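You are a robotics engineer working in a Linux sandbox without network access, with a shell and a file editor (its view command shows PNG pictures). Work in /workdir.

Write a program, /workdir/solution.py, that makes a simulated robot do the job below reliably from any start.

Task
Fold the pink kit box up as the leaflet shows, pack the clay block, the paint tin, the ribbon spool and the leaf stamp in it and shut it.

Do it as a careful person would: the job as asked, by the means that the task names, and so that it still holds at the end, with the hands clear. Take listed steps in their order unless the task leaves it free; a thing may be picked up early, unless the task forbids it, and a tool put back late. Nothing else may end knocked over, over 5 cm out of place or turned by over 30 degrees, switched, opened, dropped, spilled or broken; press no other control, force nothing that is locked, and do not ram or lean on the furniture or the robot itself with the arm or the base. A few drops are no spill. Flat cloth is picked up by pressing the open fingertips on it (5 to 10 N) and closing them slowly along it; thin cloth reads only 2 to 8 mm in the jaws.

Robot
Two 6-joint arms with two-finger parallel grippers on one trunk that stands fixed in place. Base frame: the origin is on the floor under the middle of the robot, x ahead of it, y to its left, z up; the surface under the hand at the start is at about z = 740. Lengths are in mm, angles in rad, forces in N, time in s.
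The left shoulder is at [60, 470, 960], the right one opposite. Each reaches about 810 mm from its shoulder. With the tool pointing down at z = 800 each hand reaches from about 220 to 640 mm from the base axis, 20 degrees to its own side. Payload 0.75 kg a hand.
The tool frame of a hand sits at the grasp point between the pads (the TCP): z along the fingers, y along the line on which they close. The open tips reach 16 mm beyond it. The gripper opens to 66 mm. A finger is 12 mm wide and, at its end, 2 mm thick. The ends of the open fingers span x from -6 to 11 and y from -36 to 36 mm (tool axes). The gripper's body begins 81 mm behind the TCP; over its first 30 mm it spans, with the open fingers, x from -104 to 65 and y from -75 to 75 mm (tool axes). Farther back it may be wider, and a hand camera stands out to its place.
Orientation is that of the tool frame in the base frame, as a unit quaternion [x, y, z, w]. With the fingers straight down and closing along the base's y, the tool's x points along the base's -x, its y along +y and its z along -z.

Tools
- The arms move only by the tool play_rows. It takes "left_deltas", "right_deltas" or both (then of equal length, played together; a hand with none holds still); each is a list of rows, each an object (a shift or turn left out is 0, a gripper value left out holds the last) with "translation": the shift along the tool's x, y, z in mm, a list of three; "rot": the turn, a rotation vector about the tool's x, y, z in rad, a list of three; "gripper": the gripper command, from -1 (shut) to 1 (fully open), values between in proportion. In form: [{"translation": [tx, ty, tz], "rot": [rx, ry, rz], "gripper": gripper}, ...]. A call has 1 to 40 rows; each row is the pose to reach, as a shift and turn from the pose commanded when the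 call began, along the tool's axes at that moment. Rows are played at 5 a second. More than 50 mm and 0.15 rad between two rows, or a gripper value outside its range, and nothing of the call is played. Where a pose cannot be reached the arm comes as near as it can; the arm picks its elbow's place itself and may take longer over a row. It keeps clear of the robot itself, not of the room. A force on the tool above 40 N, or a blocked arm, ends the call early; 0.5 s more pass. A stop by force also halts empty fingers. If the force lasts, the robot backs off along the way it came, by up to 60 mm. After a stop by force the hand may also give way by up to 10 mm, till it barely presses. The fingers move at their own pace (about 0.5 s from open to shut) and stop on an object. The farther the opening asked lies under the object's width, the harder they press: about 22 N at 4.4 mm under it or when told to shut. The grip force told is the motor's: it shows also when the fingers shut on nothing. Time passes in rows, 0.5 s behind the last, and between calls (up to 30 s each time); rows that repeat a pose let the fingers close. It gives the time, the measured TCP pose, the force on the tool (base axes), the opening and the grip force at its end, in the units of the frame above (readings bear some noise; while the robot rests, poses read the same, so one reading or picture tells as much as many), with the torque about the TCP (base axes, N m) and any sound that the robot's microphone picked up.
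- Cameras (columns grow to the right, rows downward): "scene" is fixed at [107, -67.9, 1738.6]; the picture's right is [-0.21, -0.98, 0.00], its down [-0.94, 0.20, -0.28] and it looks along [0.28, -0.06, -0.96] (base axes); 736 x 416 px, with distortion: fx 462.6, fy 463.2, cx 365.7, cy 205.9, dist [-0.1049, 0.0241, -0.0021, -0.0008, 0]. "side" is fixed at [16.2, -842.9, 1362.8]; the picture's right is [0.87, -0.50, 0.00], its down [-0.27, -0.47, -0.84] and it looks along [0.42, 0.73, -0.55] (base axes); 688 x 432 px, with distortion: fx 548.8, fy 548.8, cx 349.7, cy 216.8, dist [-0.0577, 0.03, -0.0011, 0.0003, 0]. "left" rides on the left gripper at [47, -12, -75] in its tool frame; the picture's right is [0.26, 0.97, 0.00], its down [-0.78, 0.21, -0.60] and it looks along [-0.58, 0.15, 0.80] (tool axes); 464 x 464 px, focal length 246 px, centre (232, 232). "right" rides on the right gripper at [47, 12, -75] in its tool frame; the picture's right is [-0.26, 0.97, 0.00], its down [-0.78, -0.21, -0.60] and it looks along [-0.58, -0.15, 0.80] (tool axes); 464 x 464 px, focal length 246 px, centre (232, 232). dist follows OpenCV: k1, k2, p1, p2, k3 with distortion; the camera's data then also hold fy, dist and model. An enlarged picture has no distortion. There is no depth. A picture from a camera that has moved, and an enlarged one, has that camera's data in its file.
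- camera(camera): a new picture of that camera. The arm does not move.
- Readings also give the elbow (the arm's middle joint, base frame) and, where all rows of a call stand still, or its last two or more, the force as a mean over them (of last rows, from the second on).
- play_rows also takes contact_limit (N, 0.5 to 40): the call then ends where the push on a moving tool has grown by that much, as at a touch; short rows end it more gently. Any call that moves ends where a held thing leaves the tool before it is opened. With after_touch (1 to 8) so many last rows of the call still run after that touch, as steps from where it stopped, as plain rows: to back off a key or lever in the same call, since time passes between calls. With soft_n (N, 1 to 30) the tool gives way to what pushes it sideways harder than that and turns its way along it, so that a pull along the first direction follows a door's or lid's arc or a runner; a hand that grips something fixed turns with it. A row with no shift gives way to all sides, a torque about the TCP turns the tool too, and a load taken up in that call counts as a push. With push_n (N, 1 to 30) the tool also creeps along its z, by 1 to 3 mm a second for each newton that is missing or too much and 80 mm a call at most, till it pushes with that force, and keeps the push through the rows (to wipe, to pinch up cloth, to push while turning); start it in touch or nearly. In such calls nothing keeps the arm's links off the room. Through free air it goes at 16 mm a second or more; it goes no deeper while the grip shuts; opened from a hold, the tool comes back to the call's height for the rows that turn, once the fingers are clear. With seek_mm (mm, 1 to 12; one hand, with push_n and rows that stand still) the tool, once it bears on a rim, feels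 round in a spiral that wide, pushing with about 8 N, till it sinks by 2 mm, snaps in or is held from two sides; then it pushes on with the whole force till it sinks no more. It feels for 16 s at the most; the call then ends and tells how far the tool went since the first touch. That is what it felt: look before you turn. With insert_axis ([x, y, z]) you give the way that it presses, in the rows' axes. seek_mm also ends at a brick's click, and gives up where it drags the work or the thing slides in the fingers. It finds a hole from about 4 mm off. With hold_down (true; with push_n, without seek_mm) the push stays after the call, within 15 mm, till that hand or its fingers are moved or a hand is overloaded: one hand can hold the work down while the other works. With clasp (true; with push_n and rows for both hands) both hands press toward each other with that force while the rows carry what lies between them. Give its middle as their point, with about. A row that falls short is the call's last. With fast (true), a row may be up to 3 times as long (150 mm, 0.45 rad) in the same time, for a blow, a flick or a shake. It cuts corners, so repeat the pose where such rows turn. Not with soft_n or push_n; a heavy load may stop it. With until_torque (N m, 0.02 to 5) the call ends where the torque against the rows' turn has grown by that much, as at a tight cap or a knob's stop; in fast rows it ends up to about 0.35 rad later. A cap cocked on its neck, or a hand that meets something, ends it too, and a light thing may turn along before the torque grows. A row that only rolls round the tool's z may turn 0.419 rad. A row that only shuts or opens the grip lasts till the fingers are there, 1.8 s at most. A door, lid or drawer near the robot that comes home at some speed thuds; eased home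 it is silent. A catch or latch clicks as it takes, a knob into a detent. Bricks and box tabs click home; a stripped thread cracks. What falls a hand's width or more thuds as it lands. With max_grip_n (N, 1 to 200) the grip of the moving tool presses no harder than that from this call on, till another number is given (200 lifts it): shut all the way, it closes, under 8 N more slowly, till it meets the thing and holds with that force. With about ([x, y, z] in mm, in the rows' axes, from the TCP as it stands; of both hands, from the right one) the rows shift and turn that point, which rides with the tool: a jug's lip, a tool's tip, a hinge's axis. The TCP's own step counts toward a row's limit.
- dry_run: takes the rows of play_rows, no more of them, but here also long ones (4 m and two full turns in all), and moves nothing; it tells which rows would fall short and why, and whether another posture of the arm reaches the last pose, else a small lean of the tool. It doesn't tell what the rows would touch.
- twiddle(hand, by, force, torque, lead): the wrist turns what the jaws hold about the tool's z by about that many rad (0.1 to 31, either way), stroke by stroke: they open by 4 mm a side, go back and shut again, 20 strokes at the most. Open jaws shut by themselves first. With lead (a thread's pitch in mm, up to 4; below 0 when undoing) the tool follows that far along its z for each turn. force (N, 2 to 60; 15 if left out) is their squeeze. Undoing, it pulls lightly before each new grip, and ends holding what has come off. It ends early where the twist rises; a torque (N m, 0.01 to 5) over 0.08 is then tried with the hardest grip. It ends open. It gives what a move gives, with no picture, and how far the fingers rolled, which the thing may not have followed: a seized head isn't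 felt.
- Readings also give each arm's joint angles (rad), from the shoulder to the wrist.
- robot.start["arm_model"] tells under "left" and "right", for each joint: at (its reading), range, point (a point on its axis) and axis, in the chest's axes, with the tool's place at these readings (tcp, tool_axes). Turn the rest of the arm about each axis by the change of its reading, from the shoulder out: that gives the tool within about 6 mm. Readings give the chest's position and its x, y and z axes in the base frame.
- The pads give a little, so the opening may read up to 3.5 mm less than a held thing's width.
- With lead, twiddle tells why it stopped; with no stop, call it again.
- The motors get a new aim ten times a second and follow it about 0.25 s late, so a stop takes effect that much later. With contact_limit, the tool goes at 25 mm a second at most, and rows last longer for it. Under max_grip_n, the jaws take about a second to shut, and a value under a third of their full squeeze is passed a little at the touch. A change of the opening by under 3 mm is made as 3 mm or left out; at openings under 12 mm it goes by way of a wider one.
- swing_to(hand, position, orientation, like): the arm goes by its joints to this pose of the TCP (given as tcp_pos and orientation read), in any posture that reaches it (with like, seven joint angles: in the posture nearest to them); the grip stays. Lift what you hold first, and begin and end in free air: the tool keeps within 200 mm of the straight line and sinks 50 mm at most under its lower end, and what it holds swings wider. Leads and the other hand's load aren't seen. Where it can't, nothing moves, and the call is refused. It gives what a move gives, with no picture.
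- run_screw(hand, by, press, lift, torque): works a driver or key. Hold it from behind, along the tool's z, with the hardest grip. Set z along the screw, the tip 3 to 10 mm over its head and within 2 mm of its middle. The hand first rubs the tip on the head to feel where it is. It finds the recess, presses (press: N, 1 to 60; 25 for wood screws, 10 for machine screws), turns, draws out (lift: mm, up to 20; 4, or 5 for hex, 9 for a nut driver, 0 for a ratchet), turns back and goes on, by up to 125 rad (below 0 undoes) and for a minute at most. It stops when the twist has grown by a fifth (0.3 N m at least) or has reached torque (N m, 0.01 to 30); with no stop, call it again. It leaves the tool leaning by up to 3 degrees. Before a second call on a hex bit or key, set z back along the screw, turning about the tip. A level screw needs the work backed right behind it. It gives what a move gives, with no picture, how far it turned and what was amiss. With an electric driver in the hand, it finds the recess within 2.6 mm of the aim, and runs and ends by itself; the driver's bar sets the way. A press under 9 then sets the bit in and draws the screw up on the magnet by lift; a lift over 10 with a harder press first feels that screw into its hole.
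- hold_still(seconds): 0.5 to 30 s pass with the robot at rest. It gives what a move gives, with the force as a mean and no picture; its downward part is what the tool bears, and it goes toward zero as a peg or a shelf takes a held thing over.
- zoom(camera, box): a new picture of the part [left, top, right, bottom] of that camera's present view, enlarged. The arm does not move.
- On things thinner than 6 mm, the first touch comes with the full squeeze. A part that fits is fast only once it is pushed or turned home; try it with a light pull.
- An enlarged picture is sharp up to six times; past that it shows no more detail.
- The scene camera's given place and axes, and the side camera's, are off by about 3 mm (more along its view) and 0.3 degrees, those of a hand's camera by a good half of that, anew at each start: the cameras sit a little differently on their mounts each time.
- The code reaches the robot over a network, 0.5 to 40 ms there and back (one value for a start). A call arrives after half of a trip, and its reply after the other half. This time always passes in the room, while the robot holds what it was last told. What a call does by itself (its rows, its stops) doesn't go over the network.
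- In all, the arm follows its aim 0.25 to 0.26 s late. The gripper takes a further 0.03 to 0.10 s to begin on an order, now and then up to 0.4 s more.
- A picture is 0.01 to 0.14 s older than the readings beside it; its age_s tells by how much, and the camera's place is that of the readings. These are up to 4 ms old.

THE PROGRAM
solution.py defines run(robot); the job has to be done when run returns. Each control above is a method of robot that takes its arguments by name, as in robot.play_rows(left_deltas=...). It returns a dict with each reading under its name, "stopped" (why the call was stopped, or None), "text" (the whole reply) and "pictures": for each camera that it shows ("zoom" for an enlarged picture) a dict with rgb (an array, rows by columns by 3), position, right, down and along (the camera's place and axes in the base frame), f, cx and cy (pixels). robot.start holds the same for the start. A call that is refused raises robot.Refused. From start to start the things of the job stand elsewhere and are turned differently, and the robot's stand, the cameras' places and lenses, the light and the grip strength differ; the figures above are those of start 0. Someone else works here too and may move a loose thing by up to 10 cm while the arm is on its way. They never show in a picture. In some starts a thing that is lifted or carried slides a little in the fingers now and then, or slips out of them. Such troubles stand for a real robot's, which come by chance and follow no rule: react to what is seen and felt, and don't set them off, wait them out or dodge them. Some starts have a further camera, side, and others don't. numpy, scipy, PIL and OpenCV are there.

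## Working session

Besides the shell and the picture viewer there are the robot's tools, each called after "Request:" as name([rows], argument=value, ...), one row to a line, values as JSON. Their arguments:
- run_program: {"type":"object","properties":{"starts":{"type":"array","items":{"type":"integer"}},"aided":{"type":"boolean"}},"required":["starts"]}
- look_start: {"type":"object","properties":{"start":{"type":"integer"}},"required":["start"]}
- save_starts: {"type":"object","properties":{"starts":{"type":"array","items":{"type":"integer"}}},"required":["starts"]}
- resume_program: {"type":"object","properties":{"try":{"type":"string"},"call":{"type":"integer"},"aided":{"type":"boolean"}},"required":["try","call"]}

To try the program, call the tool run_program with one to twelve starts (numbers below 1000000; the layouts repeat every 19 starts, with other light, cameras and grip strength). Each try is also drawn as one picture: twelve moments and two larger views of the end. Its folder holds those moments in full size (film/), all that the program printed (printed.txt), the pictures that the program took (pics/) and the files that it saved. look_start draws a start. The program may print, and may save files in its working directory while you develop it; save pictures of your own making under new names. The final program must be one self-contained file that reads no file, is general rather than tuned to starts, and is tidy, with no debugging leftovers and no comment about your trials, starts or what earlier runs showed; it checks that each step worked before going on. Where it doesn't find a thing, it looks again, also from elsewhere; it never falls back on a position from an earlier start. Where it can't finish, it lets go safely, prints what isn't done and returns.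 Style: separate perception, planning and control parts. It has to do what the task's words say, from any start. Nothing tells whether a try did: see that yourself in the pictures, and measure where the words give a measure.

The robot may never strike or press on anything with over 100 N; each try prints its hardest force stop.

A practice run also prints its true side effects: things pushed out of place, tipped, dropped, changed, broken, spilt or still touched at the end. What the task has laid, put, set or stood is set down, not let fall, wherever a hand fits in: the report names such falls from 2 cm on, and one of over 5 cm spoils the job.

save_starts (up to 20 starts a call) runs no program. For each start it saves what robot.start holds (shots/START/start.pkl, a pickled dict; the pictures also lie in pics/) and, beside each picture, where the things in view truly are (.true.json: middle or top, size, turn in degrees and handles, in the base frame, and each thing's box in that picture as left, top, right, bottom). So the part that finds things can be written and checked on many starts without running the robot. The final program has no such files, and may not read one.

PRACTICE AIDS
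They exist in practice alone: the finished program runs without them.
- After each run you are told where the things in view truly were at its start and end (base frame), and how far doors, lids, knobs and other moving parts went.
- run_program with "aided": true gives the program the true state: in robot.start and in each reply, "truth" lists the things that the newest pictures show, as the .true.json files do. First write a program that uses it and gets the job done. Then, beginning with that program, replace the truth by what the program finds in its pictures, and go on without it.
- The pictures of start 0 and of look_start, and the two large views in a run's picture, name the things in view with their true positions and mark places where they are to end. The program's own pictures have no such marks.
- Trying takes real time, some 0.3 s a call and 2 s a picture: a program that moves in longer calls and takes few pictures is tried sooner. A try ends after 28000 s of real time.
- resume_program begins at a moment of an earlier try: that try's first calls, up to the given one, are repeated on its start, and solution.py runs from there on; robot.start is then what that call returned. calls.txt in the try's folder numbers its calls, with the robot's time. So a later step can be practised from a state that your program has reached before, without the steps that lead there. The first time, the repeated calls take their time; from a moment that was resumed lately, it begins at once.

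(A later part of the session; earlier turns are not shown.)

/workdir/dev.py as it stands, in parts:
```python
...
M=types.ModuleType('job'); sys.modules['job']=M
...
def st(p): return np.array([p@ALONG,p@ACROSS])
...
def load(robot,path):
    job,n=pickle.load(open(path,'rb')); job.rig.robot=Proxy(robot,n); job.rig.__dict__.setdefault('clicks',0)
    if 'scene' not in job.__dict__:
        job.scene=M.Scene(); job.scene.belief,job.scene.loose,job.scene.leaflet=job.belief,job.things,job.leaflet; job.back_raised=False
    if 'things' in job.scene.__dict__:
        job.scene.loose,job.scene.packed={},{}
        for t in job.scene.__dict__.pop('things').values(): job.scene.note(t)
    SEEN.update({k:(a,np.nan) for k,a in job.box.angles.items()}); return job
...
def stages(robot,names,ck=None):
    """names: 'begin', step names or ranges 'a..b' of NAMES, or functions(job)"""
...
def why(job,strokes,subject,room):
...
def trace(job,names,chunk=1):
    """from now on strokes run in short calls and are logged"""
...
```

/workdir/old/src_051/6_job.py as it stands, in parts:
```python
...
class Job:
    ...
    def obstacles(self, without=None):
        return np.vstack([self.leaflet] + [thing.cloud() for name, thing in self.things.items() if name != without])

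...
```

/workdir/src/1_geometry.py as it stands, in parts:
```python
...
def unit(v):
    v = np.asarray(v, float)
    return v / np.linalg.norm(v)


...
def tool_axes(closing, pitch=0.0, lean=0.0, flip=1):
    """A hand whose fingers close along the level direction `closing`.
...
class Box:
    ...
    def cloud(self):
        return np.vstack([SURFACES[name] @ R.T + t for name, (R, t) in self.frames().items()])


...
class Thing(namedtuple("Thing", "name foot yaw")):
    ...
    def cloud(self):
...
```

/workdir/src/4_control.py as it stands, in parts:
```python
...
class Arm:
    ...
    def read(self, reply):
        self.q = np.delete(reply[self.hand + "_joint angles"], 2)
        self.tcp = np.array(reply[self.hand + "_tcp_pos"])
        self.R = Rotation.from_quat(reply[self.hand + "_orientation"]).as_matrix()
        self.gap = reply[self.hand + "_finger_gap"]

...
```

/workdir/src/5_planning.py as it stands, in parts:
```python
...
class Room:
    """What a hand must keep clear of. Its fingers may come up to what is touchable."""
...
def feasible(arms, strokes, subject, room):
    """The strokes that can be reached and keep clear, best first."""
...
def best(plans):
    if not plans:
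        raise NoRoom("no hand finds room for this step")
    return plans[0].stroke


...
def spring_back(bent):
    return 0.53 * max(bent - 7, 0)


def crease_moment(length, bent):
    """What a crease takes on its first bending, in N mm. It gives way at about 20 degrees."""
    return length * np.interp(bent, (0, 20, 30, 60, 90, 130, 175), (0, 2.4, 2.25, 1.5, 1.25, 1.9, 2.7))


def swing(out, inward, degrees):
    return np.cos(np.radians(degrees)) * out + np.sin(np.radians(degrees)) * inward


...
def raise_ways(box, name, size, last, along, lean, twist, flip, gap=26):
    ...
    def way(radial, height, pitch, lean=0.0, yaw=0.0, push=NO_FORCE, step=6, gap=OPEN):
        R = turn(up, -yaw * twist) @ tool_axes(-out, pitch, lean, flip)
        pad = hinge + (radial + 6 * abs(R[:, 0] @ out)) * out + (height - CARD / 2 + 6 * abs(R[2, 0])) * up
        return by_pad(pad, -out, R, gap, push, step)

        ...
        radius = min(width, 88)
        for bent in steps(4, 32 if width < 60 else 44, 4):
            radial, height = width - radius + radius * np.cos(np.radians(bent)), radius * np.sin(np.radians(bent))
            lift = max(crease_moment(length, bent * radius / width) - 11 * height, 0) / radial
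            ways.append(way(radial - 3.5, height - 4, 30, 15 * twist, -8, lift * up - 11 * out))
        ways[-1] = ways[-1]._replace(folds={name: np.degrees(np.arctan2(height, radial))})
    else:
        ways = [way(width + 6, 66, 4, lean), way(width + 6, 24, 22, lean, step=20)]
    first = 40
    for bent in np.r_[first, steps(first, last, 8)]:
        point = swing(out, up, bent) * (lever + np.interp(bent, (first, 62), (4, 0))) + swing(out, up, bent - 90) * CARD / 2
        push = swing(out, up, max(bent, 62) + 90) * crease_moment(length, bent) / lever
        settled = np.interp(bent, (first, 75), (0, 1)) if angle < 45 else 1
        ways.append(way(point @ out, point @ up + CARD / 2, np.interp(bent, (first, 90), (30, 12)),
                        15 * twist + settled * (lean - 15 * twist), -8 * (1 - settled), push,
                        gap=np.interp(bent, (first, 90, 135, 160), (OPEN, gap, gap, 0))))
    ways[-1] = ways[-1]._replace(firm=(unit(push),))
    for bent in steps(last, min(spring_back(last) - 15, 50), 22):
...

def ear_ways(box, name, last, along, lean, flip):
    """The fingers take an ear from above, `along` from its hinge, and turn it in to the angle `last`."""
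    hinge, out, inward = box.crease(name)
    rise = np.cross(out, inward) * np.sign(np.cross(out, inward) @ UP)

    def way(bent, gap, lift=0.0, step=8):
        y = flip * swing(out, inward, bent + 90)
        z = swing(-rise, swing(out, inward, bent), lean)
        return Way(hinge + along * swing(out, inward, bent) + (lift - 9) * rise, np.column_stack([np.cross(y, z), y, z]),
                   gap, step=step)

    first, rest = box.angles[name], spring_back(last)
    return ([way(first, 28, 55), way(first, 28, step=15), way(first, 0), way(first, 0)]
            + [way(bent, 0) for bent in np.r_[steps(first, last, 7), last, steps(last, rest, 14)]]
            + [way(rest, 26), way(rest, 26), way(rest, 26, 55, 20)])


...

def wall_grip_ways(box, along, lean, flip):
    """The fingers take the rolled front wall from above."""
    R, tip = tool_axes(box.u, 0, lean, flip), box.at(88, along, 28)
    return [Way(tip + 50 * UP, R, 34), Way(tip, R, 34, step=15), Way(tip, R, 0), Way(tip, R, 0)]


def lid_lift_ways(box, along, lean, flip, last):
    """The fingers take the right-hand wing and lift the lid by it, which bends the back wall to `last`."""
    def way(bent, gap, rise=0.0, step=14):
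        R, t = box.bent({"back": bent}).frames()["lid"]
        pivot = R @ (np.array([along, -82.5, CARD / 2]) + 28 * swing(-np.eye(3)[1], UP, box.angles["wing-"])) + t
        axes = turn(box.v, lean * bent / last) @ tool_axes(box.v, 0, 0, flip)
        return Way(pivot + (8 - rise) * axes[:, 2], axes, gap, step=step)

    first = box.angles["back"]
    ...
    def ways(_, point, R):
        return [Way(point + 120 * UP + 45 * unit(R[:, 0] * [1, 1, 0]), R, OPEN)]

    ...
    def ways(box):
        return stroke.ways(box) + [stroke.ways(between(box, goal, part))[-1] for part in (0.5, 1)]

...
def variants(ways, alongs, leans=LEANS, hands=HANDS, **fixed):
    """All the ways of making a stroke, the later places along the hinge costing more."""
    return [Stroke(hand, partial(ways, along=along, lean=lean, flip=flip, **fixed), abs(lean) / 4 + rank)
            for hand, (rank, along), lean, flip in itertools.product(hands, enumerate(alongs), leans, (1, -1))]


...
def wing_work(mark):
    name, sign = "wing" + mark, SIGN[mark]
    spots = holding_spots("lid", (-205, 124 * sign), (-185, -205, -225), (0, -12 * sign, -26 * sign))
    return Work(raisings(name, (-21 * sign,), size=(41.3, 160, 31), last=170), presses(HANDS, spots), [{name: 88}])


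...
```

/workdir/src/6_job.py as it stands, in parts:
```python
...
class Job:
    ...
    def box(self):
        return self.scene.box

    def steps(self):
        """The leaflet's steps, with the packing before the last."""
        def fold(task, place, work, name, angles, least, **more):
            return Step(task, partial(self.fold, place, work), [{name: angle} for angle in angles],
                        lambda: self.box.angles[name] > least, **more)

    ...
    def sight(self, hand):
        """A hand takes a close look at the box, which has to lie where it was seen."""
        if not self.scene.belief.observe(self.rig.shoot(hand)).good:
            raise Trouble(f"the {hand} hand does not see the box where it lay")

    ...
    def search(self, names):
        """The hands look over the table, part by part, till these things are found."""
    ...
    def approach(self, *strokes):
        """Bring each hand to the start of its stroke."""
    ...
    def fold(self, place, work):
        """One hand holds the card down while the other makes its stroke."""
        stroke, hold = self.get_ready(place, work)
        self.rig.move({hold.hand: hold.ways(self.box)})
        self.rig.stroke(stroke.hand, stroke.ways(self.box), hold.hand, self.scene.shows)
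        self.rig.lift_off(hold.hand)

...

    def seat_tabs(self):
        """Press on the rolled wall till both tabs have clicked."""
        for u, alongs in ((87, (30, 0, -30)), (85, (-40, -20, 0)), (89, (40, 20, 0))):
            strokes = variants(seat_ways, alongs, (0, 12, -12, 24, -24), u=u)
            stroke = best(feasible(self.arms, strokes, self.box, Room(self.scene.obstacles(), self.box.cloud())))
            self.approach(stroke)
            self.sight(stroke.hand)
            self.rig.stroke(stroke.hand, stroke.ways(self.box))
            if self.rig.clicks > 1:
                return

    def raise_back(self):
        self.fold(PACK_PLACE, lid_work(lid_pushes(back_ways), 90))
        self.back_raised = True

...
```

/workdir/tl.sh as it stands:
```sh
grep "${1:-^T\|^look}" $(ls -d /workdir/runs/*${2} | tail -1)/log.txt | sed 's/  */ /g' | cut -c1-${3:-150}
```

Request:
resume_program(try="059_start4", call=211, aided=true)

```text
start 4: the program ran to its end; ended at 460 s after 23 calls; force stops 0; side effects: none; picture: runs/060_start4/film.png
truly, at the start (base frame, mm): pink kit box middle [283.0, -152.0, 741.0], turned 130.0 degrees; clay block middle [516.0, 105.0, 749.0], turned -56.0 degrees; pink kit box inside top [282.0, -153.0, 743.0], turned 130.0 degrees; paint tin middle [486.0, -10.0, 749.0], turned -144.0 degrees; ribbon spool middle [528.0, -137.0, 749.0], turned -140.0 degrees; leaf stamp middle [625.0, -89.0, 749.0], turned -121.0 degrees; leaflet middle [467.0, -459.0, 873.0], turned -134.0 degrees; pink kit box left side middle [353.0, -237.0, 741.0], turned to 0.0 degrees (shut 90.0, open 0.0); pink kit box left front ear middle [444.0, -162.0, 741.0], turned to -0.0 degrees (shut 90.0, open 0.0); pink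 kit box left back ear middle [265.0, -311.0, 741.0], turned to 0.0 degrees (shut 90.0, open 0.0); pink kit box right front ear middle [303.0, 8.0, 741.0], turned to -0.0 degrees (shut 90.0, open 0.0); pink kit box front wall middle [372.0, -78.0, 741.0], turned to -0.0 degrees (shut 90.0, open 0.0); pink kit box wall top middle [393.0, -61.0, 741.0], turned to -0.0 degrees (shut 90.0, open 0.0); pink kit box inner wall middle [414.0, -44.0, 741.0], turned to 0.0 degrees (shut 90.0, open 0.0); pink kit box back wall middle [194.0, -226.0, 741.0], turned to -0.0 degrees (shut 90.0, open 0.0); pink kit box right side middle [212.0, -67.0, 741.0], turned to 0.0 degrees (shut 90.0, open 0.0)
truly, at the end (base frame, mm): pink kit box middle [365.0, -42.0, 742.0], turned 135.0 degrees; clay block middle [577.0, 230.0, 749.0], turned 4.0 degrees; pink kit box inside top [363.0, -43.0, 743.0], turned 135.0 degrees; paint tin middle [600.0, -190.0, 749.0], turned -174.0 degrees; ribbon spool middle [531.0, -205.0, 749.0], turned 129.0 degrees; leaf stamp middle [625.0, -89.0, 749.0], turned -121.0 degrees; pink kit box wall top middle [427.0, 21.0, 790.0], turned to 78.1 degrees (shut 90.0, open 0.0); pink kit box inner wall middle [425.0, 18.0, 767.0], turned to 100.9 degrees (shut 90.0, open 0.0); pink kit box front wall middle [430.0, 23.0, 766.0], turned to 89.5 degrees (shut 90.0, open 0.0); pink kit box right front ear middle [387.0, 62.0, 766.0], turned to 89.6 degrees (shut 90.0, open 0.0); pink kit box left front ear middle [468.0, -20.0, 766.0], turned to 89.6 degrees (shut 90.0, open 0.0); pink kit box right side middle [303.0, 20.0, 766.0], turned to 88.6 degrees (shut 90.0, open 0.0); pink kit box left side middle [426.0, -103.0, 766.0], turned to 88.6 degrees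 (shut 90.0, open 0.0); pink kit box right back ear middle [222.0, -61.0, 765.0], turned to 0.2 degrees (shut 90.0, open 0.0); pink kit box back wall middle [282.0, -123.0, 742.0], turned to -0.0 degrees (shut 90.0, open 0.0); pink kit box left back ear middle [345.0, -185.0, 765.0], turned to -1.2 degrees (shut 90.0, open 0.0)
truly, parts that move: pink kit box left side turns from 90 (shut) to 0 (open) degrees: 0 at the start, 0 to 135.4 on the way, 88.6 at the end; pink kit box left front ear turns from 90 (shut) to 0 (open) degrees: -0 at the start, -2.7 to 100 on the way, 89.6 at the end; pink kit box left back ear turns from 90 (shut) to 0 (open) degrees: 0 at the start, -2.7 to 0.2 on the way, -1.2 at the end; pink kit box right front ear turns from 90 (shut) to 0 (open) degrees: -0 at the start, -0 to 98.4 on the way, 89.6 at the end; pink kit box front wall turns from 90 (shut) to 0 (open) degrees: -0 at the start, -0.1 to 94.6 on the way, 89.5 at the end; pink kit box wall top turns from 90 (shut) to 0 (open) degrees: -0 at the start, -0 to 98.3 on the way, 78.1 at the end; pink kit box inner wall turns from 90 (shut) to 0 (open) degrees: 0 at the start, 0 to 109.2 on the way, 100.9 at the end; pink kit box back wall turns from 90 (shut) to 0 (open) degrees: -0 at the start, -0 to 1.4 on the way, -0 at the end
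rolled cpu0 #158 t=434 box [229.8 286.1] 45.1 err [-0.2  3.2  0.1] front=88/90 top=75/70 inner=104/108 side+=89/88 side-=86/nan frontE+=90/90 frontE-=90/nan
pinch cpu0 #178 t=460 box [229.8 286.2] 45.0 err [-0.1  2.2  0. ] top=75/78 inner=104/101
```

```bash
cd /workdir && ./tl.sh "^T\|heard"; for s in 0 1 5; do echo == $s; grep -n -B1 -A6 "^transfer" runs/059_start$s/log.txt | grep -v "try\|chose\|--" | sed 's/  */ /g' | cut -c1-110 | head -16; done
```

```text
T left {'along': 20, 'lean': -10, 'flip': 1}
T grip 10 None 9.8 [87.6 20.9 2.5] 89.9 69.4 109.2
T open [88.2 20.8 2.6] 89.7 73.7 105.1
T grip 14 None 8.5 [88.1 20.9 2.6] 89.8 75.5 104.8
T open [88.1 20.9 2.6] 89.6 75.9 103.0
T grip 18 None 8.5 [88.1 21. 2.6] 89.7 77.2 103.2
T open [88.2 21. 2.6] 89.6 77.2 101.8
T grip 200 None 8.3 [88. 21.1 2.6] 89.7 78.2 102.2
T open [88.1 21.1 2.6] 89.5 78.1 100.9
== 0
45-pair ('right', {'along': 0, 'lean': 0, 'flip': 1, 'name': 'side-', 'twist': -1, 'size': (48, 177, 38), 'las
46:transfer clay block [366. 234.3] -> [548. 185.] left (90, 0, 0, 1) -120
47-#26 left n=10 tip [366.9 234.9] z75.7 miss [ 1. 0.3 -0.3] gap 66.1 
48-thing clay block 25 [366. 234.3] 302 0.76
49-#28 left n=7 tip [366.3 234. ] z3.3 miss [-0. 0.5 -0.7] gap 66.1 
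50-#29 left n=4 tip [365.2 232.5] z-0.8 miss [-1.8 0.8 -4.8] gap 50.0 
51-#30 left n=3 tip [365.4 235.1] z32.6 miss [ 0.1 -0.9 -1.4] gap 50.0 
52-#31 left n=19 tip [550.3 182.7] z41.8 miss [ 0. 3.2 -2.2] gap 50.0 
61-thing clay block 9 [548.7 180.1] 182 0.93
62:transfer paint tin [409.1 327. ] -> [548. 281.] left (210, 0, 30, 1) 60
63-#36 left n=19 tip [409.6 327.7] z79.3 miss [ 0.9 -0.1 0.3] gap 65.5 
64-thing paint tin 25 [408.4 327.7] 0 0.94
65-#38 left n=7 tip [407.4 329.2] z8.2 miss [ 0.3 -1.8 1.2] gap 65.5 
66-#39 left n=4 tip [407.7 331.1] z8.2 miss [ 1.9 -2.9 1.2] gap 44.8 
67-#40 left n=3 tip [406.1 324.5] z33.4 miss [-3.9 0.6 -3.6] gap 44.8 
68-#42 left n=44 tip [549.1 277.5] z43.2 miss [-1.7 3.2 -3.8] gap 44.8 
== 1
45-pair ('right', {'along': 0, 'lean': -15, 'flip': 1, 'name': 'side-', 'twist': -1, 'size': (48, 177, 38), 'l
46:transfer clay block [392.1 225.1] -> [548. 185.] left (90, 0, 0, 1) -30
47-#26 left n=12 tip [393.4 224.8] z76.3 miss [0.7 1.1 0.3] gap 65.9 
48-thing clay block 25 [391.4 227.3] 284 0.79
49-#28 left n=7 tip [390.9 227.7] z3.8 miss [-0.1 -0.7 -0.2] gap 65.9 
50-#29 left n=4 tip [390.4 226.8] z1.4 miss [-1.1 -0.4 -2.6] gap 49.8 
51-#30 left n=3 tip [390.6 228.1] z32.8 miss [ 0. -1.2 -1.2] gap 49.8 
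52-#31 left n=6 tip [549.9 183.9] z41.1 miss [ 0.6 2.1 -2.9] gap 49.8 
61-thing clay block 9 [549.4 179.3] 256 0.93
62:transfer paint tin [361. 359.5] -> [548. 269.] left (210, 0, 30, 1) 60
63-#36 left n=19 tip [359.7 360.5] z77.9 miss [-0.2 -1.6 -1.1] gap 65.9 
64-thing paint tin 25 [360.3 361.6] 0 0.93
65-#38 left n=7 tip [358.9 361.4] z6.6 miss [-1.2 -0.8 -0.4] gap 65.9 
66-#39 left n=4 tip [358.4 362.8] z6.9 miss [-0.5 -2.2 -0.1] gap 44.9 
67-#40 left n=3 tip [358.2 359. ] z33.0 miss [-3.3 0.3 -4. ] gap 44.9 
68-T STOP a move ended early: stopped in row 6 (left hand): the held thing left the tool; the commanded pose i
== 5
45-pair ('right', {'along': 0, 'lean': -15, 'flip': 1, 'name': 'side-', 'twist': -1, 'size': (48, 177, 38), 'l
46:transfer clay block [426.8 264. ] -> [536. 185.] left (90, 0, -10, 1) -60
47-#26 left n=9 tip [427.2 265.5] z78.3 miss [ 1.4 -0.7 1.3] gap 66.0 
48-thing clay block 25 [425.4 266.9] 324 0.81
49-#28 left n=7 tip [424.9 267.2] z4.2 miss [-0.1 -0.5 -0.8] gap 66.0 
50-#29 left n=4 tip [424.8 265.5] z1.4 miss [-1.3 0.5 -3.6] gap 0.0 
51-#30 left n=8 tip [425.1 264.5] z73.7 miss [-0.5 1. -0.3] gap 28.0 
52-#31 left n=9 tip [438. 28.2] z169.4 miss [-0.4 -0.2 -0.6] gap 66.0 
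59-thing clay block 400 [369.5 184.1] 326 0.94
60:transfer clay block [369.5 184.1] -> [548. 185.] left (90, 0, 0, 1) -60
61-#33 left n=7 tip [369.2 186.3] z76.8 miss [ 1.3 -1.7 0.8] gap 66.0 
62-thing clay block 25 [368.8 186.3] 326 0.79
63-#35 left n=7 tip [367.2 186. ] z4.1 miss [-1.3 -1. 0.1] gap 66.0 
64-#36 left n=4 tip [367.6 184.6] z2.0 miss [-2. 0.3 -2. ] gap 49.6 
65-#37 left n=3 tip [366.9 185.9] z33.1 miss [-1.6 -1. -0.9] gap 49.6 
66-#38 left n=11 tip [548.3 183.7] z43.8 miss [-0.7 1.1 -0.2] gap 49.6 
```

```bash
cd /workdir && awk '/STAGE bear-/,0' runs/059_start0/log.txt | grep -v "try\|thing" | sed 's/  */ /g; s/side[+-]=[0-9]* //g; s/frontE[+-]=[0-9]* //g; s/front=.* inner=[0-9]*//; s/backE[+-]=[0-9]* //g;s/ right n=.*gap [0-9.]* \(.*\)$/ R\1/' | awk '/STAGE wing\+/,0' | cut -c1-175 | head -90
```

```text
STAGE wing+
plans 2 877
pair ('left', {'along': -21, 'lean': -15, 'flip': -1, 'name': 'wing+', 'twist': -1, 'size': (41.3, 160, 31), 'last': 170}) ('right', {'closing': 45, 'pitch': 40, 'lean': 0, 'f
#269 R
#270 left n=11 tip [196.1 218.2] z69.2 miss [ 1.3 -0.1 0.9] gap 65.8 
look left 481 0.89 sur 0.9 [-0.2 0.3 0.3] [ 0. 0. -0.1] [-0.1 0. 0.1] 
#272 R
#273 left n=10 tip [196.4 226.4] z2.3 miss [ 2.2 -0.3 -0. ] gap 66.1 R
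#274 left n=18 tip [189.4 225.9] z21.8 miss [ -2.4 4.7 -13.9] gap 66.1 R wing+=11
shows True {'wing+': 32} [2942, 2775, 2332, 772, 1625, 3904, 6755]
#276 left n=19 tip [196.2 264.6] z6.9 miss [ 1.9 3.3 -2.8] gap 0.0 R wing+=172
#277 left n=12 tip [193. 248.7] z63.6 miss [ 2.1 -0.8 0.5] gap 65.8 R wing+=89
#278 R wing+=89
chose True 4 {'wing+': 91}
#281 left n=11 tip [437.6 26. ] z169.5 miss [-2.2 1.1 -0.5] gap 65.8  wing+=89
#282 R wing+=89
chose True 5 {'wing+': 91}
wing+ cpu5 #283 t=573 box [399.4 317.6] 45.6 err [-3. -2.2 -0.4] wing+=91/89
STAGE wing-
plans 4 239
pair ('right', {'along': 21, 'lean': -15, 'flip': 1, 'name': 'wing-', 'twist': -1, 'size': (41.3, 160, 31), 'last': 170}) ('left', {'closing': 270, 'pitch': 25, 'lean': -20, '
#284 left n=11 tip [211.7 293.1] z67.4 miss [-2. -1.4 0.7] gap 0.0  wing+=89
#285 R wing+=89
look right 402 0.97 sur 1.0 [ 0.2 -0.3 0.3] [-0. -0. 0.1] [ 0. 0.1 -0.1 0. ] 
#287 left n=9 tip [212.6 287.3] z3.6 miss [-5.2 2.8 -1. ] gap 0.0  wing+=89
#288 R wing+=89
#289 R wing-=37 wing+=89
shows True {'wing-': 32} [3137, 3253, 3207, 2706, 1918, 702, 757]
#291 R wing-=172 wing+=89
#292 R wing-=172 wing+=89
#293 R wing-=170 wing+=89
#294 R wing-=74 wing+=89
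#295 left n=11 tip [214.2 291.3] z72.8 miss [ 0.4 -1.2 -1.2] gap 0.0  wing-=74 wing+=89
chose True 4 {'wing-': 76}
#298 left n=11 tip [438.5 27.2] z170.7 miss [-0.7 0.9 0.7] gap 66.1  wing-=74 wing+=89
#299 R wing-=74 wing+=89
chose True 5 {'wing-': 75}
plans 5 212
pair ('right', {'along': 21, 'lean': -15, 'flip': 1, 'name': 'wing-', 'twist': -1, 'size': (41.3, 160, 31), 'last': 170}) ('left', {'closing': 270, 'pitch': 25, 'lean': -20, '
#301 left n=11 tip [214.7 298.4] z66.1 miss [-1.7 -0. -0.5] gap 0.0  wing-=74 wing+=89
#302 R wing-=74 wing+=89
look right 132 0.89 sur 0.6 [ 0.4 -0.1 0.1] [-0. -0. 0.] [-0.1 0. -0.1 -0. 0.2] 
#304 left n=9 tip [214.6 294.6] z3.6 miss [-4.1 2.5 -1. ] gap 0.0  wing-=74 wing+=89
#305 R wing-=172 wing+=89
#306 R wing-=172 wing+=89
#307 R wing-=172 wing+=89
#308 R wing-=77 wing+=89
#309 left n=11 tip [214.3 296.1] z72.7 miss [-1.4 -0.9 -1.3] gap 0.0  wing-=78 wing+=89
chose True 4 {'wing-': 79}
#312 left n=11 tip [439.6 26.8] z170.3 miss [-0.2 1.9 0.3] gap 66.1  wing-=78 wing+=89
#313 R wing-=78 wing+=89
chose True 5 {'wing-': 79}
plans 7 196
pair ('right', {'along': 21, 'lean': -15, 'flip': 1, 'name': 'wing-', 'twist': -1, 'size': (41.3, 160, 31), 'last': 170}) ('left', {'closing': 270, 'pitch': 25, 'lean': -20, '
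#315 left n=12 tip [217. 303.] z64.2 miss [-1.2 1.3 -2.5] gap 0.0  wing-=78 wing+=89
#316 R wing-=78 wing+=89
look right 119 0.84 sur 0.5 [ 0.2 -0.1 0. ] [-0. -0. -0.] [-0.2 0.1 0.1 -0. 0.2] 
#318 left n=9 tip [216.3 300.1] z3.6 miss [-3.6 2.9 -1.1] gap 0.0  wing-=78 wing+=89
#319 R wing-=172 wing+=89
#320 R wing-=172 wing+=89
#321 R wing-=166 wing+=89
#322 R wing-=76 wing+=89
#323 left n=11 tip [217.9 301.9] z73.9 miss [-0.2 -0. -0.1] gap 0.0  wing-=77 wing+=89
chose True 4 {'wing-': 78}
#326 left n=11 tip [439. 26.] z170.7 miss [-1.2 2. 0.7] gap 66.1  wing-=77 wing+=89
#327 R wing-=77 wing+=89
chose True 5 {'wing-': 77}
plans 8 172
pair ('right', {'along': 21, 'lean': -15, 'flip': 1, 'name': 'wing-', 'twist': -1, 'size': (41.3, 160, 31), 'last': 170}) ('left', {'closing': 270, 'pitch': 25, 'lean': -20, '
#329 left n=12 tip [217.2 312.3] z67.9 miss [ 0.8 -2.3 1.3] gap 0.0  wing-=77 wing+=89
#330 R wing-=77 wing+=89
look right 82 0.85 sur 0.3 [0.1 0. 0.1] [0. 0. 0.] [-0.1 -0. -0. -0. 0.3] 
#332 left n=9 tip [217.7 305.3] z3.8 miss [-3.7 3. -0.9] gap 0.0  wing-=77 wing+=89
#333 R wing-=171 wing+=89
#334 R wing-=170 wing+=89
#335 R wing-=166 wing+=89
#336 R wing-=76 wing+=89
#337 left n=11 tip [220.3 306.6] z72.7 miss [ 0.3 0.7 -1.3] gap 0.0  wing-=77 wing+=89
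chose True 4 {'wing-': 78}
#340 left n=11 tip [437.8 26.6] z169.8 miss [-1.6 0.8 -0.2] gap 66.1  wing-=77 wing+=89
#341 R wing-=77 wing+=89
chose True 5 {'wing-': 77}
T end t=697 lid z 741.0 flap z 742.0 back=-0.0 lid=0.0 flap=1.1 wing-=76.7 wing+=88.8 back ear+=92.7 back ear-=98.3
```

```bash
cd /workdir && cat > solution.py <<'EOF'
exec(open('/workdir/dev.py').read())
def tr1(job): trace(job,['wing-'],2)
def one(job): job.fold(BACK_PLACE,wing_work('-'))
def run(robot):
    job=stages(robot,[sync,tr1,one],'/workdir/runs/059_start0/ck_wing+.pkl')
EOF
```

```text
(no output)
```

Request:
resume_program(try="059_start0", call=283, aided=true)

```text
start 0: the program ran to its end; ended at 618 s after 41 calls; force stops 0; side effects: none; picture: runs/061_start0/film.png
truly, at the start (base frame, mm): pink kit box middle [307.0, -155.0, 741.0], turned 125.0 degrees; clay block middle [428.0, 95.0, 749.0], turned -58.0 degrees; pink kit box inside top [306.0, -156.0, 743.0], turned 125.0 degrees; paint tin middle [523.0, 59.0, 749.0], turned -125.0 degrees; ribbon spool middle [555.0, -169.0, 749.0], turned -138.0 degrees; leaf stamp middle [591.0, -82.0, 749.0], turned -108.0 degrees; pink kit box right front ear middle [339.0, 3.0, 741.0], turned to -0.0 degrees (shut 90.0, open 0.0); pink kit box wall top middle [424.0, -72.0, 741.0], turned to -0.0 degrees (shut 90.0, open 0.0); pink kit box inner wall middle [446.0, -56.0, 741.0], turned to 0.0 degrees (shut 90.0, open 0.0); pink kit box front wall middle [402.0, -88.0, 741.0], turned to -0.0 degrees (shut 90.0, open 0.0); pink kit box right side middle [243.0, -65.0, 741.0], turned to 0.0 degrees (shut 90.0, open 0.0); pink kit box left side middle [371.0, -245.0, 741.0], turned to 0.0 degrees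 (shut 90.0, open 0.0); pink kit box left back ear middle [277.0, -312.0, 741.0], turned to 0.0 degrees (shut 90.0, open 0.0); leaflet middle [588.0, -376.0, 873.0], turned -126.0 degrees; pink kit box left front ear middle [467.0, -177.0, 741.0], turned to -0.0 degrees (shut 90.0, open 0.0); pink kit box back wall middle [213.0, -222.0, 741.0], turned to -0.0 degrees (shut 90.0, open 0.0)
truly, at the end (base frame, mm): pink kit box middle [509.0, 66.0, 742.0], turned 139.0 degrees; clay block middle [520.0, 262.0, 749.0], turned -178.0 degrees; pink kit box inside top [508.0, 64.0, 743.0], turned 139.0 degrees; paint tin middle [587.0, 192.0, 749.0], turned -64.0 degrees; ribbon spool middle [555.0, -169.0, 749.0], turned -138.0 degrees; leaf stamp middle [638.0, -84.0, 749.0], turned -91.0 degrees; pink kit box left lid wing middle [423.0, -164.0, 760.0], turned to 75.3 degrees (shut 90.0, open 0.0); pink kit box right lid wing middle [296.0, -53.0, 760.0], turned to 88.9 degrees (shut 90.0, open 0.0); pink kit box lid middle [360.0, -104.0, 741.0], turned to 0.0 degrees (shut 90.0, open 0.0); pink kit box back wall middle [432.0, -21.0, 742.0], turned to -0.1 degrees (shut 90.0, open 0.0); pink kit box left back ear middle [499.0, -37.0, 766.0], turned to 98.4 degrees (shut 90.0, open 0.0); pink kit box lid flap middle [290.0, -184.0, 742.0], turned to 0.2 degrees (shut 90.0, open 0.0); pink kit box right side middle [444.0, 123.0, 766.0], turned to 89.1 degrees (shut 90.0, open 0.0); pink kit box left side middle [574.0, 8.0, 766.0], turned to 89.1 degrees (shut 90.0, open 0.0); pink kit box wall top middle [567.0, 132.0, 790.0], turned to 88.3 degrees (shut 90.0, open 0.0); pink kit box inner wall middle [565.0, 129.0, 766.0], turned to 90.9 degrees (shut 90.0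, open 0.0)
truly, parts that move: pink kit box right front ear turns from 90 (shut) to 0 (open) degrees: -0 at the start, -0 to 96.9 on the way, 89.6 at the end; pink kit box wall top turns from 90 (shut) to 0 (open) degrees: -0 at the start, -0 to 97.7 on the way, 88.3 at the end; pink kit box inner wall turns from 90 (shut) to 0 (open) degrees: 0 at the start, 0 to 107.1 on the way, 90.9 at the end; pink kit box front wall turns from 90 (shut) to 0 (open) degrees: -0 at the start, -0.1 to 93.9 on the way, 89.4 at the end; pink kit box right side turns from 90 (shut) to 0 (open) degrees: 0 at the start, 0 to 127.2 on the way, 89.1 at the end; pink kit box left side turns from 90 (shut) to 0 (open) degrees: 0 at the start, 0 to 134.8 on the way, 89.1 at the end; pink kit box left back ear turns from 90 (shut) to 0 (open) degrees: 0 at the start, -1.1 to 172 on the way, 98.4 at the end; pink kit box left front ear turns from 90 (shut) to 0 (open) degrees: -0 at the start, -1.1 to 98.6 on the way, 89.6 at the end
sync cpu1 #286 t=575 box [399.4 317.7] 45.6 err [-2.9 -2.2 -0.4] 
tr1 cpu0 #286 t=575 box [399.4 317.7] 45.6 err [-2.9 -2.2 -0.4] 
one cpu2 #324 t=618 box [399.4 317.7] 45.5 err [-2.  -8.2 -3.5] wing-=0/75
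```

```bash
cd /workdir && ./tl.sh "^T" | tail -24
```

```text
T at -203,-92,11 push 0,13,-4 lag 2,1,0 gap 66/66 | 5 | box -1,-1,0 0 F 14 27
T at -203,-94,18 push 0,13,-4 lag 2,2,0 gap 66/66 | 5 | box -1,-1,0 0 F 16 28
T at -203,-94,19 push 0,11,2 lag 2,3,1 gap 66/66 | 6 | box -1,-1,0 0 F 13 30
T at -202,-93,25 push 0,11,5 lag 1,3,0 gap 66/66 | 16 | box -1,-1,0 0 F 13 29
T at -202,-91,33 push 0,11,5 lag 1,3,-2 gap 66/66 | 27 | box -1,-1,0 0 F 15 29
T at -202,-85,39 push 0,11,3 lag 1,-1,-3 gap 66/66 | 41 | box -1,-1,0 0 F 14 28
T at -202,-79,44 push 0,9,5 lag 1,-3,-3 gap 66/66 | 53 | box -1,-1,0 0 F 11 25
T at -202,-75,41 push 0,7,4 lag -1,-2,-2 gap 54/55 | 64 | box -1,-1,0 0 F 8 26
T at -204,-73,40 push 0,7,2 lag -1,0,-1 gap 42/43 | 74 | box -1,-1,0 0 F 12 25
T at -204,-69,38 push 0,7,0 lag -1,-1,-1 gap 29/30 | 91 | box -1,-1,0 0 F 12 23
T at -204,-64,36 push 0,7,-1 lag -1,0,0 gap 26/28 | 104 | box -1,-1,0 0 F 9 24
T at -206,-53,33 push 0,8,-4 lag 1,-3,1 gap 26/27 | 124 | box -1,-1,0 0 F 8 23
T at -207,-46,27 push 0,7,-7 lag 2,-3,3 gap 26/27 | 140 | box -1,-1,0 0 F 7 24
T at -210,-42,18 push 0,6,-10 lag 5,-7,5 gap 13/14 | 160 | box -1,-1,0 0 F 7 23
T at -211,-42,7 push 0,4,-12 lag 6,-10,6 gap 0/0 | 170 | box -1,-1,0 0 F 8 20
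T at -211,-42,5 push 0,2,-13 lag 6,-9,4 gap 0/0 | 172 | box -1,-1,-1 0 F 14 22
T at -212,-42,6 push 0,2,-13 lag 7,-9,7 gap 0/0 | 172 | box -1,-2,0 0 F 8 21
T at -215,-42,6 push 0,2,-13 lag 10,-10,11 gap 0/0 | 172 | box -1,-2,0 0 F 7 22
T at -209,-35,17 push 0,1,-4 lag 4,-7,4 gap 27/26 | 158 | box 2,2,0 2 F 6 20
T at -205,-44,35 push 0,0,0 lag 0,0,-3 gap 40/40 | 106 | box 4,5,0 3 F 4 18
T at -205,-62,39 push 0,0,0 lag 0,-1,0 gap 40/40 | 88 | box 4,5,0 3 F 5 21
T at -202,-81,34 push 0,0,0 lag -3,-2,-2 gap 40/40 | 59 | box 4,5,0 3 F 8 21
T at -205,-69,35 push 0,0,0 lag 0,-1,-1 gap 66/66 | 60 | box 4,5,0 3 F 8 21
T at -203,-68,64 push 0,0,0 lag -2,-2,0 gap 66/66 | 75 | box 4,5,0 3 F 5 21
```

```bash
cd /workdir && python3 - <<'EOF'
p='src/5_planning.py'; s=open(p).read()
old=s[s.index("    first = 40\n    for bent in np.r_[first, steps(first, last, 8)]:"):s.index("def ear_ways")]
new='''    first, rest = 40, spring_back(last)
    for bent in np.r_[first, steps(first, last, 8)]:
        radius = lever + np.interp(bent, (first, 62, 110, 170), (4, 0, 0, -8))
        point = swing(out, up, bent) * radius + swing(out, up, bent - 90) * CARD / 2
        push = swing(out, up, max(bent, 62) + 90) * crease_moment(length, bent) / lever
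        settled = np.interp(bent, (first, 75), (0, 1)) if angle < 45 else 1
        ways.append(way(point @ out, point @ up + CARD / 2, np.interp(bent, (first, 90), (30, 12)),
                        15 * twist + settled * (lean - 15 * twist), -8 * (1 - settled), push,
                        gap=np.interp(bent, (first, 90, 135, 160), (OPEN, gap, gap, 0))))
    ways[-1] = ways[-1]._replace(firm=(unit(push),))
    for bent in steps(last, rest, 14):
        point = swing(out, up, bent) * np.interp(bent, (rest + 8, last), (width + 9, radius))
        ways.append(way(point @ out + 2, point @ up + 3, 10, lean, step=20, gap=ways[-1].gap))
    return ways + [way(point @ out + 2, width + 24, 10, lean, step=25, gap=ways[-1].gap)]


'''
s=s.replace(old,new)
s=s.replace('''def wall_grip_ways(box, along, lean, flip):
    """The fingers take the rolled front wall from above."""
    R, tip = tool_axes(box.u, 0, lean, flip), box.at(88, along, 28)
    return [Way(tip + 50 * UP, R, 34), Way(tip, R, 34, step=15), Way(tip, R, 0), Way(tip, R, 0)]
''','''def wall_grip_ways(box, along, lean, flip):
    """The fingers take the rolled front wall from above."""
    R, tip = tool_axes(box.u, 0, lean, flip), box.at(88, along, 28)
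    return [Way(tip + 50 * UP, R, 34), Way(tip, R, 34, step=15), Way(tip, R, 0), Way(tip, R, 0)]


def pinch_ways(box, along, lean, flip):
    """The fingers pinch the foot of the rolled wall, which brings its tabs over their slots."""
    R = tool_axes(box.u, 0, lean, flip)
    foot = Way(box.at(87, along, 4 + 6 * abs(R[2, 0])), R, 34, step=4)
    above = foot._replace(tip=foot.tip + 72 * UP, step=20)
    return ([above, foot._replace(tip=foot.tip + 8 * UP, step=15), foot._replace(firm=EVERY_WAY)]
            + [foot._replace(gap=0)] * 4 + [foot] * 2 + [above])
''')
open(p,'w').write(s)
p='src/6_job.py'; s=open(p).read()
old=s[s.index("    def seat_tabs(self):"):s.index("    def raise_back")]
new='''    def seat_tabs(self):
        """Pinch the rolled wall's foot and press on its top, till both tabs have clicked."""
        for u, alongs in ((87, (30, 0, -30)), (85, (-40, -20, 0)), (89, (40, 20, 0))):
            for strokes in (variants(pinch_ways, alongs), variants(seat_ways, alongs, (0, 12, -12, 24, -24), u=u)):
                stroke = best(feasible(self.arms, strokes, self.box, Room(self.scene.obstacles(), self.box.cloud())))
                self.approach(stroke)
                self.sight(stroke.hand)
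                self.rig.stroke(stroke.hand, stroke.ways(self.box))
                if self.rig.clicks > 1:
                    return

'''
s=s.replace(old,new); open(p,'w').write(s)
EOF
for s in 0 1 4 5 6; do awk '/^STAGE/{st=$2} /^plans/{printf "%s:%s/%s ",st,$2,$3}' runs/059_start$s/log.txt; echo; done; cat tmp/dry.py; cat tmp/mc.sh
```

```text
side-:5/336 side-:170/340 side-:5/322 side+:12/895 fear-:2/99 fear+:3/549 fear+:3/549 front:2/948 front:67/141 front:2/948 roll:2/15 bear-:68/160 bear-:68/159 bear+:67/403 bear+:67/402 wing+:2/877 wing-:4/239 wing-:5/212 wing-:7/196 wing-:8/172 
side-:5/322 side-:162/403 side-:5/295 side+:12/855 fear-:1/86 fear+:4/552 fear+:4/554 fear+:4/554 fear+:4/554 
side-:5/336 side-:219/314 side-:5/324 side+:12/892 fear-:2/109 fear+:3/549 fear+:3/549 front:2/952 front:57/142 front:2/945 roll:2/15 
side-:5/317 side-:224/425 side-:6/291 side+:12/869 fear-:0/0 fear-:1/106 fear-:165/184 fear-:0/0 fear-:0/0 fear-:1/105 fear-:186/198 fear-:0/0 fear-:1/105 fear-:186/198 fear-:0/0 fear-:1/105 fear-:186/198 
side-:4/328 side-:218/332 side-:4/323 side+:12/882 fear-:0/0 fear-:1/111 fear-:122/184 fear-:1/106 fear+:4/552 fear+:4/554 fear+:4/553 front:2/938 front:68/140 front:2/937 roll:4/15 
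"""plan stages offline (dry.py start stages [seed]): the fake robot plays the rows; looks confirm the first guess"""
import sys,os; sys.path.insert(0,'/workdir/tmp'); ck=os.path.abspath(sys.argv[1]) if sys.argv[1].endswith('pkl') else None
wd='/tmp/d%d'%os.getpid() if os.environ.get('PAR') else '/tmp'; os.makedirs(wd,exist_ok=True); os.chdir(wd)
from fake import Fake
exec(open('/workdir/dev.py').read())
f=Fake(2 if ck else int(sys.argv[1])); open('log.txt','w'); J=[]
if os.environ.get('Q'): QUIET.append(1)
seed=int(os.environ.get('SEED',0)); rng=np.random.default_rng(seed)
T={t['name']:t for t in f.start['truth']}
def choose(s,shots,g):
    for n,a in g[0].items(): s.reset(n,a+rng.normal(0,1.2)*bool(seed)*(a>40),1)
    return True
M.Belief.choose=choose; M.Belief.observe=lambda s,shot:M.Fit(0,0,999,1,0); M.Scene.shows=lambda *a:True
M.Scene.take_in=lambda *a:True; M.GAP_SLACK=M.MOST_LAG=99; M.Rig.shoot=lambda s,c:None; M.Belief.corrected=lambda *a:None
M.find_thing=lambda v,n,*a:(J[0].scene.things[n],1)
def seat(job,f=M.Job.seat_tabs): job.rig.clicks=2; f(job)
M.Job.seat_tabs=seat
ex=M.Scene.expect
def expect(s,b,sp): d=rng.uniform(-1,1,3)*[5,5,2.5]*bool(seed); ex(s,b.moved(b.x+d[0],b.y+d[1],b.yaw+d[2]),sp)
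M.Scene.expect=expect
def put(job):
    J.append(job)
    if ck:
        for h,A in job.arms.items(): P=forward(h,A.loaded+A.lead); f.cmd[h]=(P.tcp,P.R)
    else:
        t=T['pink kit box']; ex(job.scene,Box(*t['centre'][:2],t['yaw']-90),1)
        for n in KINDS: job.scene.loose[n]=Thing(n,np.array([*T[n]['centre'][:2],740.]),T[n]['yaw'])
        job.scene.leaflet=pickle.load(open('/workdir/tmp/leaflets.pkl','rb'))[int(sys.argv[1])]
        B=job.scene.belief
        if seed:
            for h in HANDS: B.mean[B.index[h]]=rng.normal(size=14)*B.ARM*0.7
    if len(sys.argv)>3: exec(sys.argv[3],globals()|{'job':job})
job=stages(f,[put]+sys.argv[2].split(','),ck)
#!/bin/bash
# mc.sh "starts" stages [seed-offset] : dry runs, one line each
for s in $1; do echo $s; done | xargs -P2 -I{} bash -c "echo {} \$(OMP_NUM_THREADS=1 OPENBLAS_NUM_THREADS=1 PAR=1 Q=1 SEED=\$(( ${3:-0} ? ${3:-0}+{} : 0 )) python3 /workdir/tmp/dry.py {} $2 2>&1 | cut -c1-170 | uniq | tail -3 | tr '\n' '|')"
```

```bash
cd /workdir && cat > tmp/t_why.py <<'EOF'
import sys; __name__='x'; exec(open('/workdir/dev.py').read()); M.L=L=lambda *a:None
job,_=pickle.load(open(sys.argv[1],'rb')); work=eval(sys.argv[2]); box=job.box
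if len(sys.argv)>3: box=eval(sys.argv[3]); box=box.bent(job.box.angles)
print(st(box.origin),box.yaw)
clouds=[box.bent(s).cloud() for s in [{}]+work.stages]; still=clouds[0][np.linalg.norm(clouds[-1]-clouds[0],axis=1)<15]
import io,contextlib
b=io.StringIO()
with contextlib.redirect_stdout(b): why(job,work.strokes,box,Room(job.scene.obstacles(),still))
import re
for l in b.getvalue().splitlines():
    if float(re.search(r'slack (\S+)',l)[1])>-0.25: print(l.replace("'",""))
EOF
cd /tmp; python3 /workdir/tmp/t_why.py /workdir/runs/059_start5/ck_side+.pkl "front_ear_work('-')"; python3 /workdir/tmp/t_why.py /workdir/runs/059_start0/ck_fear-.pkl "front_ear_work('+')";  python3 /workdir/tmp/t_why.py /workdir/runs/059_start0/ck_bear+.pkl "wing_work('+')"; python3 /workdir/tmp/t_why.py /workdir/runs/059_start0/ck_fear+.pkl "front_work()" FRONT_PLACE.box;  python3 /workdir/tmp/t_why.py /workdir/runs/059_start0/ck_front.pkl "roll_work()"
```

```text
[190.2 340.2] 46.52527387807161
right {along: 40, lean: 10, flip: 1} slack -0.07 way0 q3 fing 17@1,9
right {along: 40, lean: 10, flip: -1} slack -0.01 way23 q2 fing 18@1,2
[187.7 337.6] 44.55483827511123
left {along: 40, lean: 0, flip: 1} slack -0.16 way20 q6 
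left {along: 40, lean: 0, flip: -1} slack 0.08 way1 q5 
left {along: 40, lean: 10, flip: 1} slack -0.17 way20 q6 
left {along: 40, lean: 10, flip: -1} slack -0.05 way20 q5 
left {along: 40, lean: -10, flip: 1} slack -0.17 way26 q6 
left {along: 40, lean: -10, flip: -1} slack 0.11 way1 q5 
left {along: 40, lean: -20, flip: 1} slack -0.19 way19 q6 
left {along: 40, lean: -20, flip: -1} slack 0.25 way19 q2 
[398.7 311.9] 46.127621415636675
left {along: -21, lean: 0, flip: 1, twist: 1} slack 0.20 way7 q2 chest -30@12,20
left {along: -21, lean: 0, flip: -1, twist: 1} slack 0.07 way12 q6 chest -23@12,22
left {along: -21, lean: 15, flip: 1, twist: 1} slack 0.16 way38 q2 chest -30@12,20
left {along: -21, lean: 15, flip: -1, twist: 1} slack 0.07 way12 q6 chest -23@12,22
right {along: -21, lean: 0, flip: 1, twist: 1} slack 0.17 way40 q6 chest -30@12,20
right {along: -21, lean: 0, flip: -1, twist: 1} slack 0.35 way2 q2 chest -23@12,22
right {along: -21, lean: 15, flip: 1, twist: 1} slack 0.24 way3 q6 chest -30@12,20
right {along: -21, lean: 15, flip: -1, twist: 1} slack 0.35 way2 q2 chest -23@12,22
left {along: -21, lean: 0, flip: 1, twist: -1} slack 0.05 way12 q5 chest -9@12,20
left {along: -21, lean: 0, flip: -1, twist: -1} slack 0.05 way12 q5 
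left {along: -21, lean: -15, flip: 1, twist: -1} slack 0.05 way12 q5 chest -9@12,20
left {along: -21, lean: -15, flip: -1, twist: -1} slack 0.05 way12 q5 
right {along: -21, lean: 0, flip: 1, twist: -1} slack -0.09 way12 q2 chest -9@12,20
right {along: -21, lean: 0, flip: -1, twist: -1} slack -0.16 way12 q2 chest 16@12,25
right {along: -21, lean: -15, flip: 1, twist: -1} slack -0.09 way12 q2 chest -9@12,20
right {along: -21, lean: -15, flip: -1, twist: -1} slack -0.16 way12 q2 chest 16@12,25
[224. 284.] 45
left {along: 0, lean: 0, flip: 1, twist: 1, gap: 66.0} slack -0.19 way32 q6 
left {along: 0, lean: 0, flip: -1, twist: 1, gap: 66.0} slack 0.11 way2 q2 
left {along: 0, lean: 15, flip: 1, twist: 1, gap: 66.0} slack -0.19 way31 q6 
left {along: 0, lean: 15, flip: -1, twist: 1, gap: 66.0} slack 0.11 way2 q2 
[226.4 285.9] 45.28748179081999
left {along: -35, lean: 0, flip: 1} slack -0.18 way26 q6 
left {along: -35, lean: 0, flip: -1} slack -0.04 way7 q4 
left {along: -35, lean: 10, flip: 1} slack -0.18 way26 q6 
left {along: -35, lean: 10, flip: -1} slack -0.04 way7 q4 
left {along: -42, lean: 0, flip: 1} slack -0.18 way26 q6 
left {along: -42, lean: 0, flip: -1} slack 0.18 way7 q4 
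left {along: -42, lean: 10, flip: 1} slack -0.18 way26 q6 
left {along: -42, lean: 10, flip: -1} slack 0.18 way7 q4 
```

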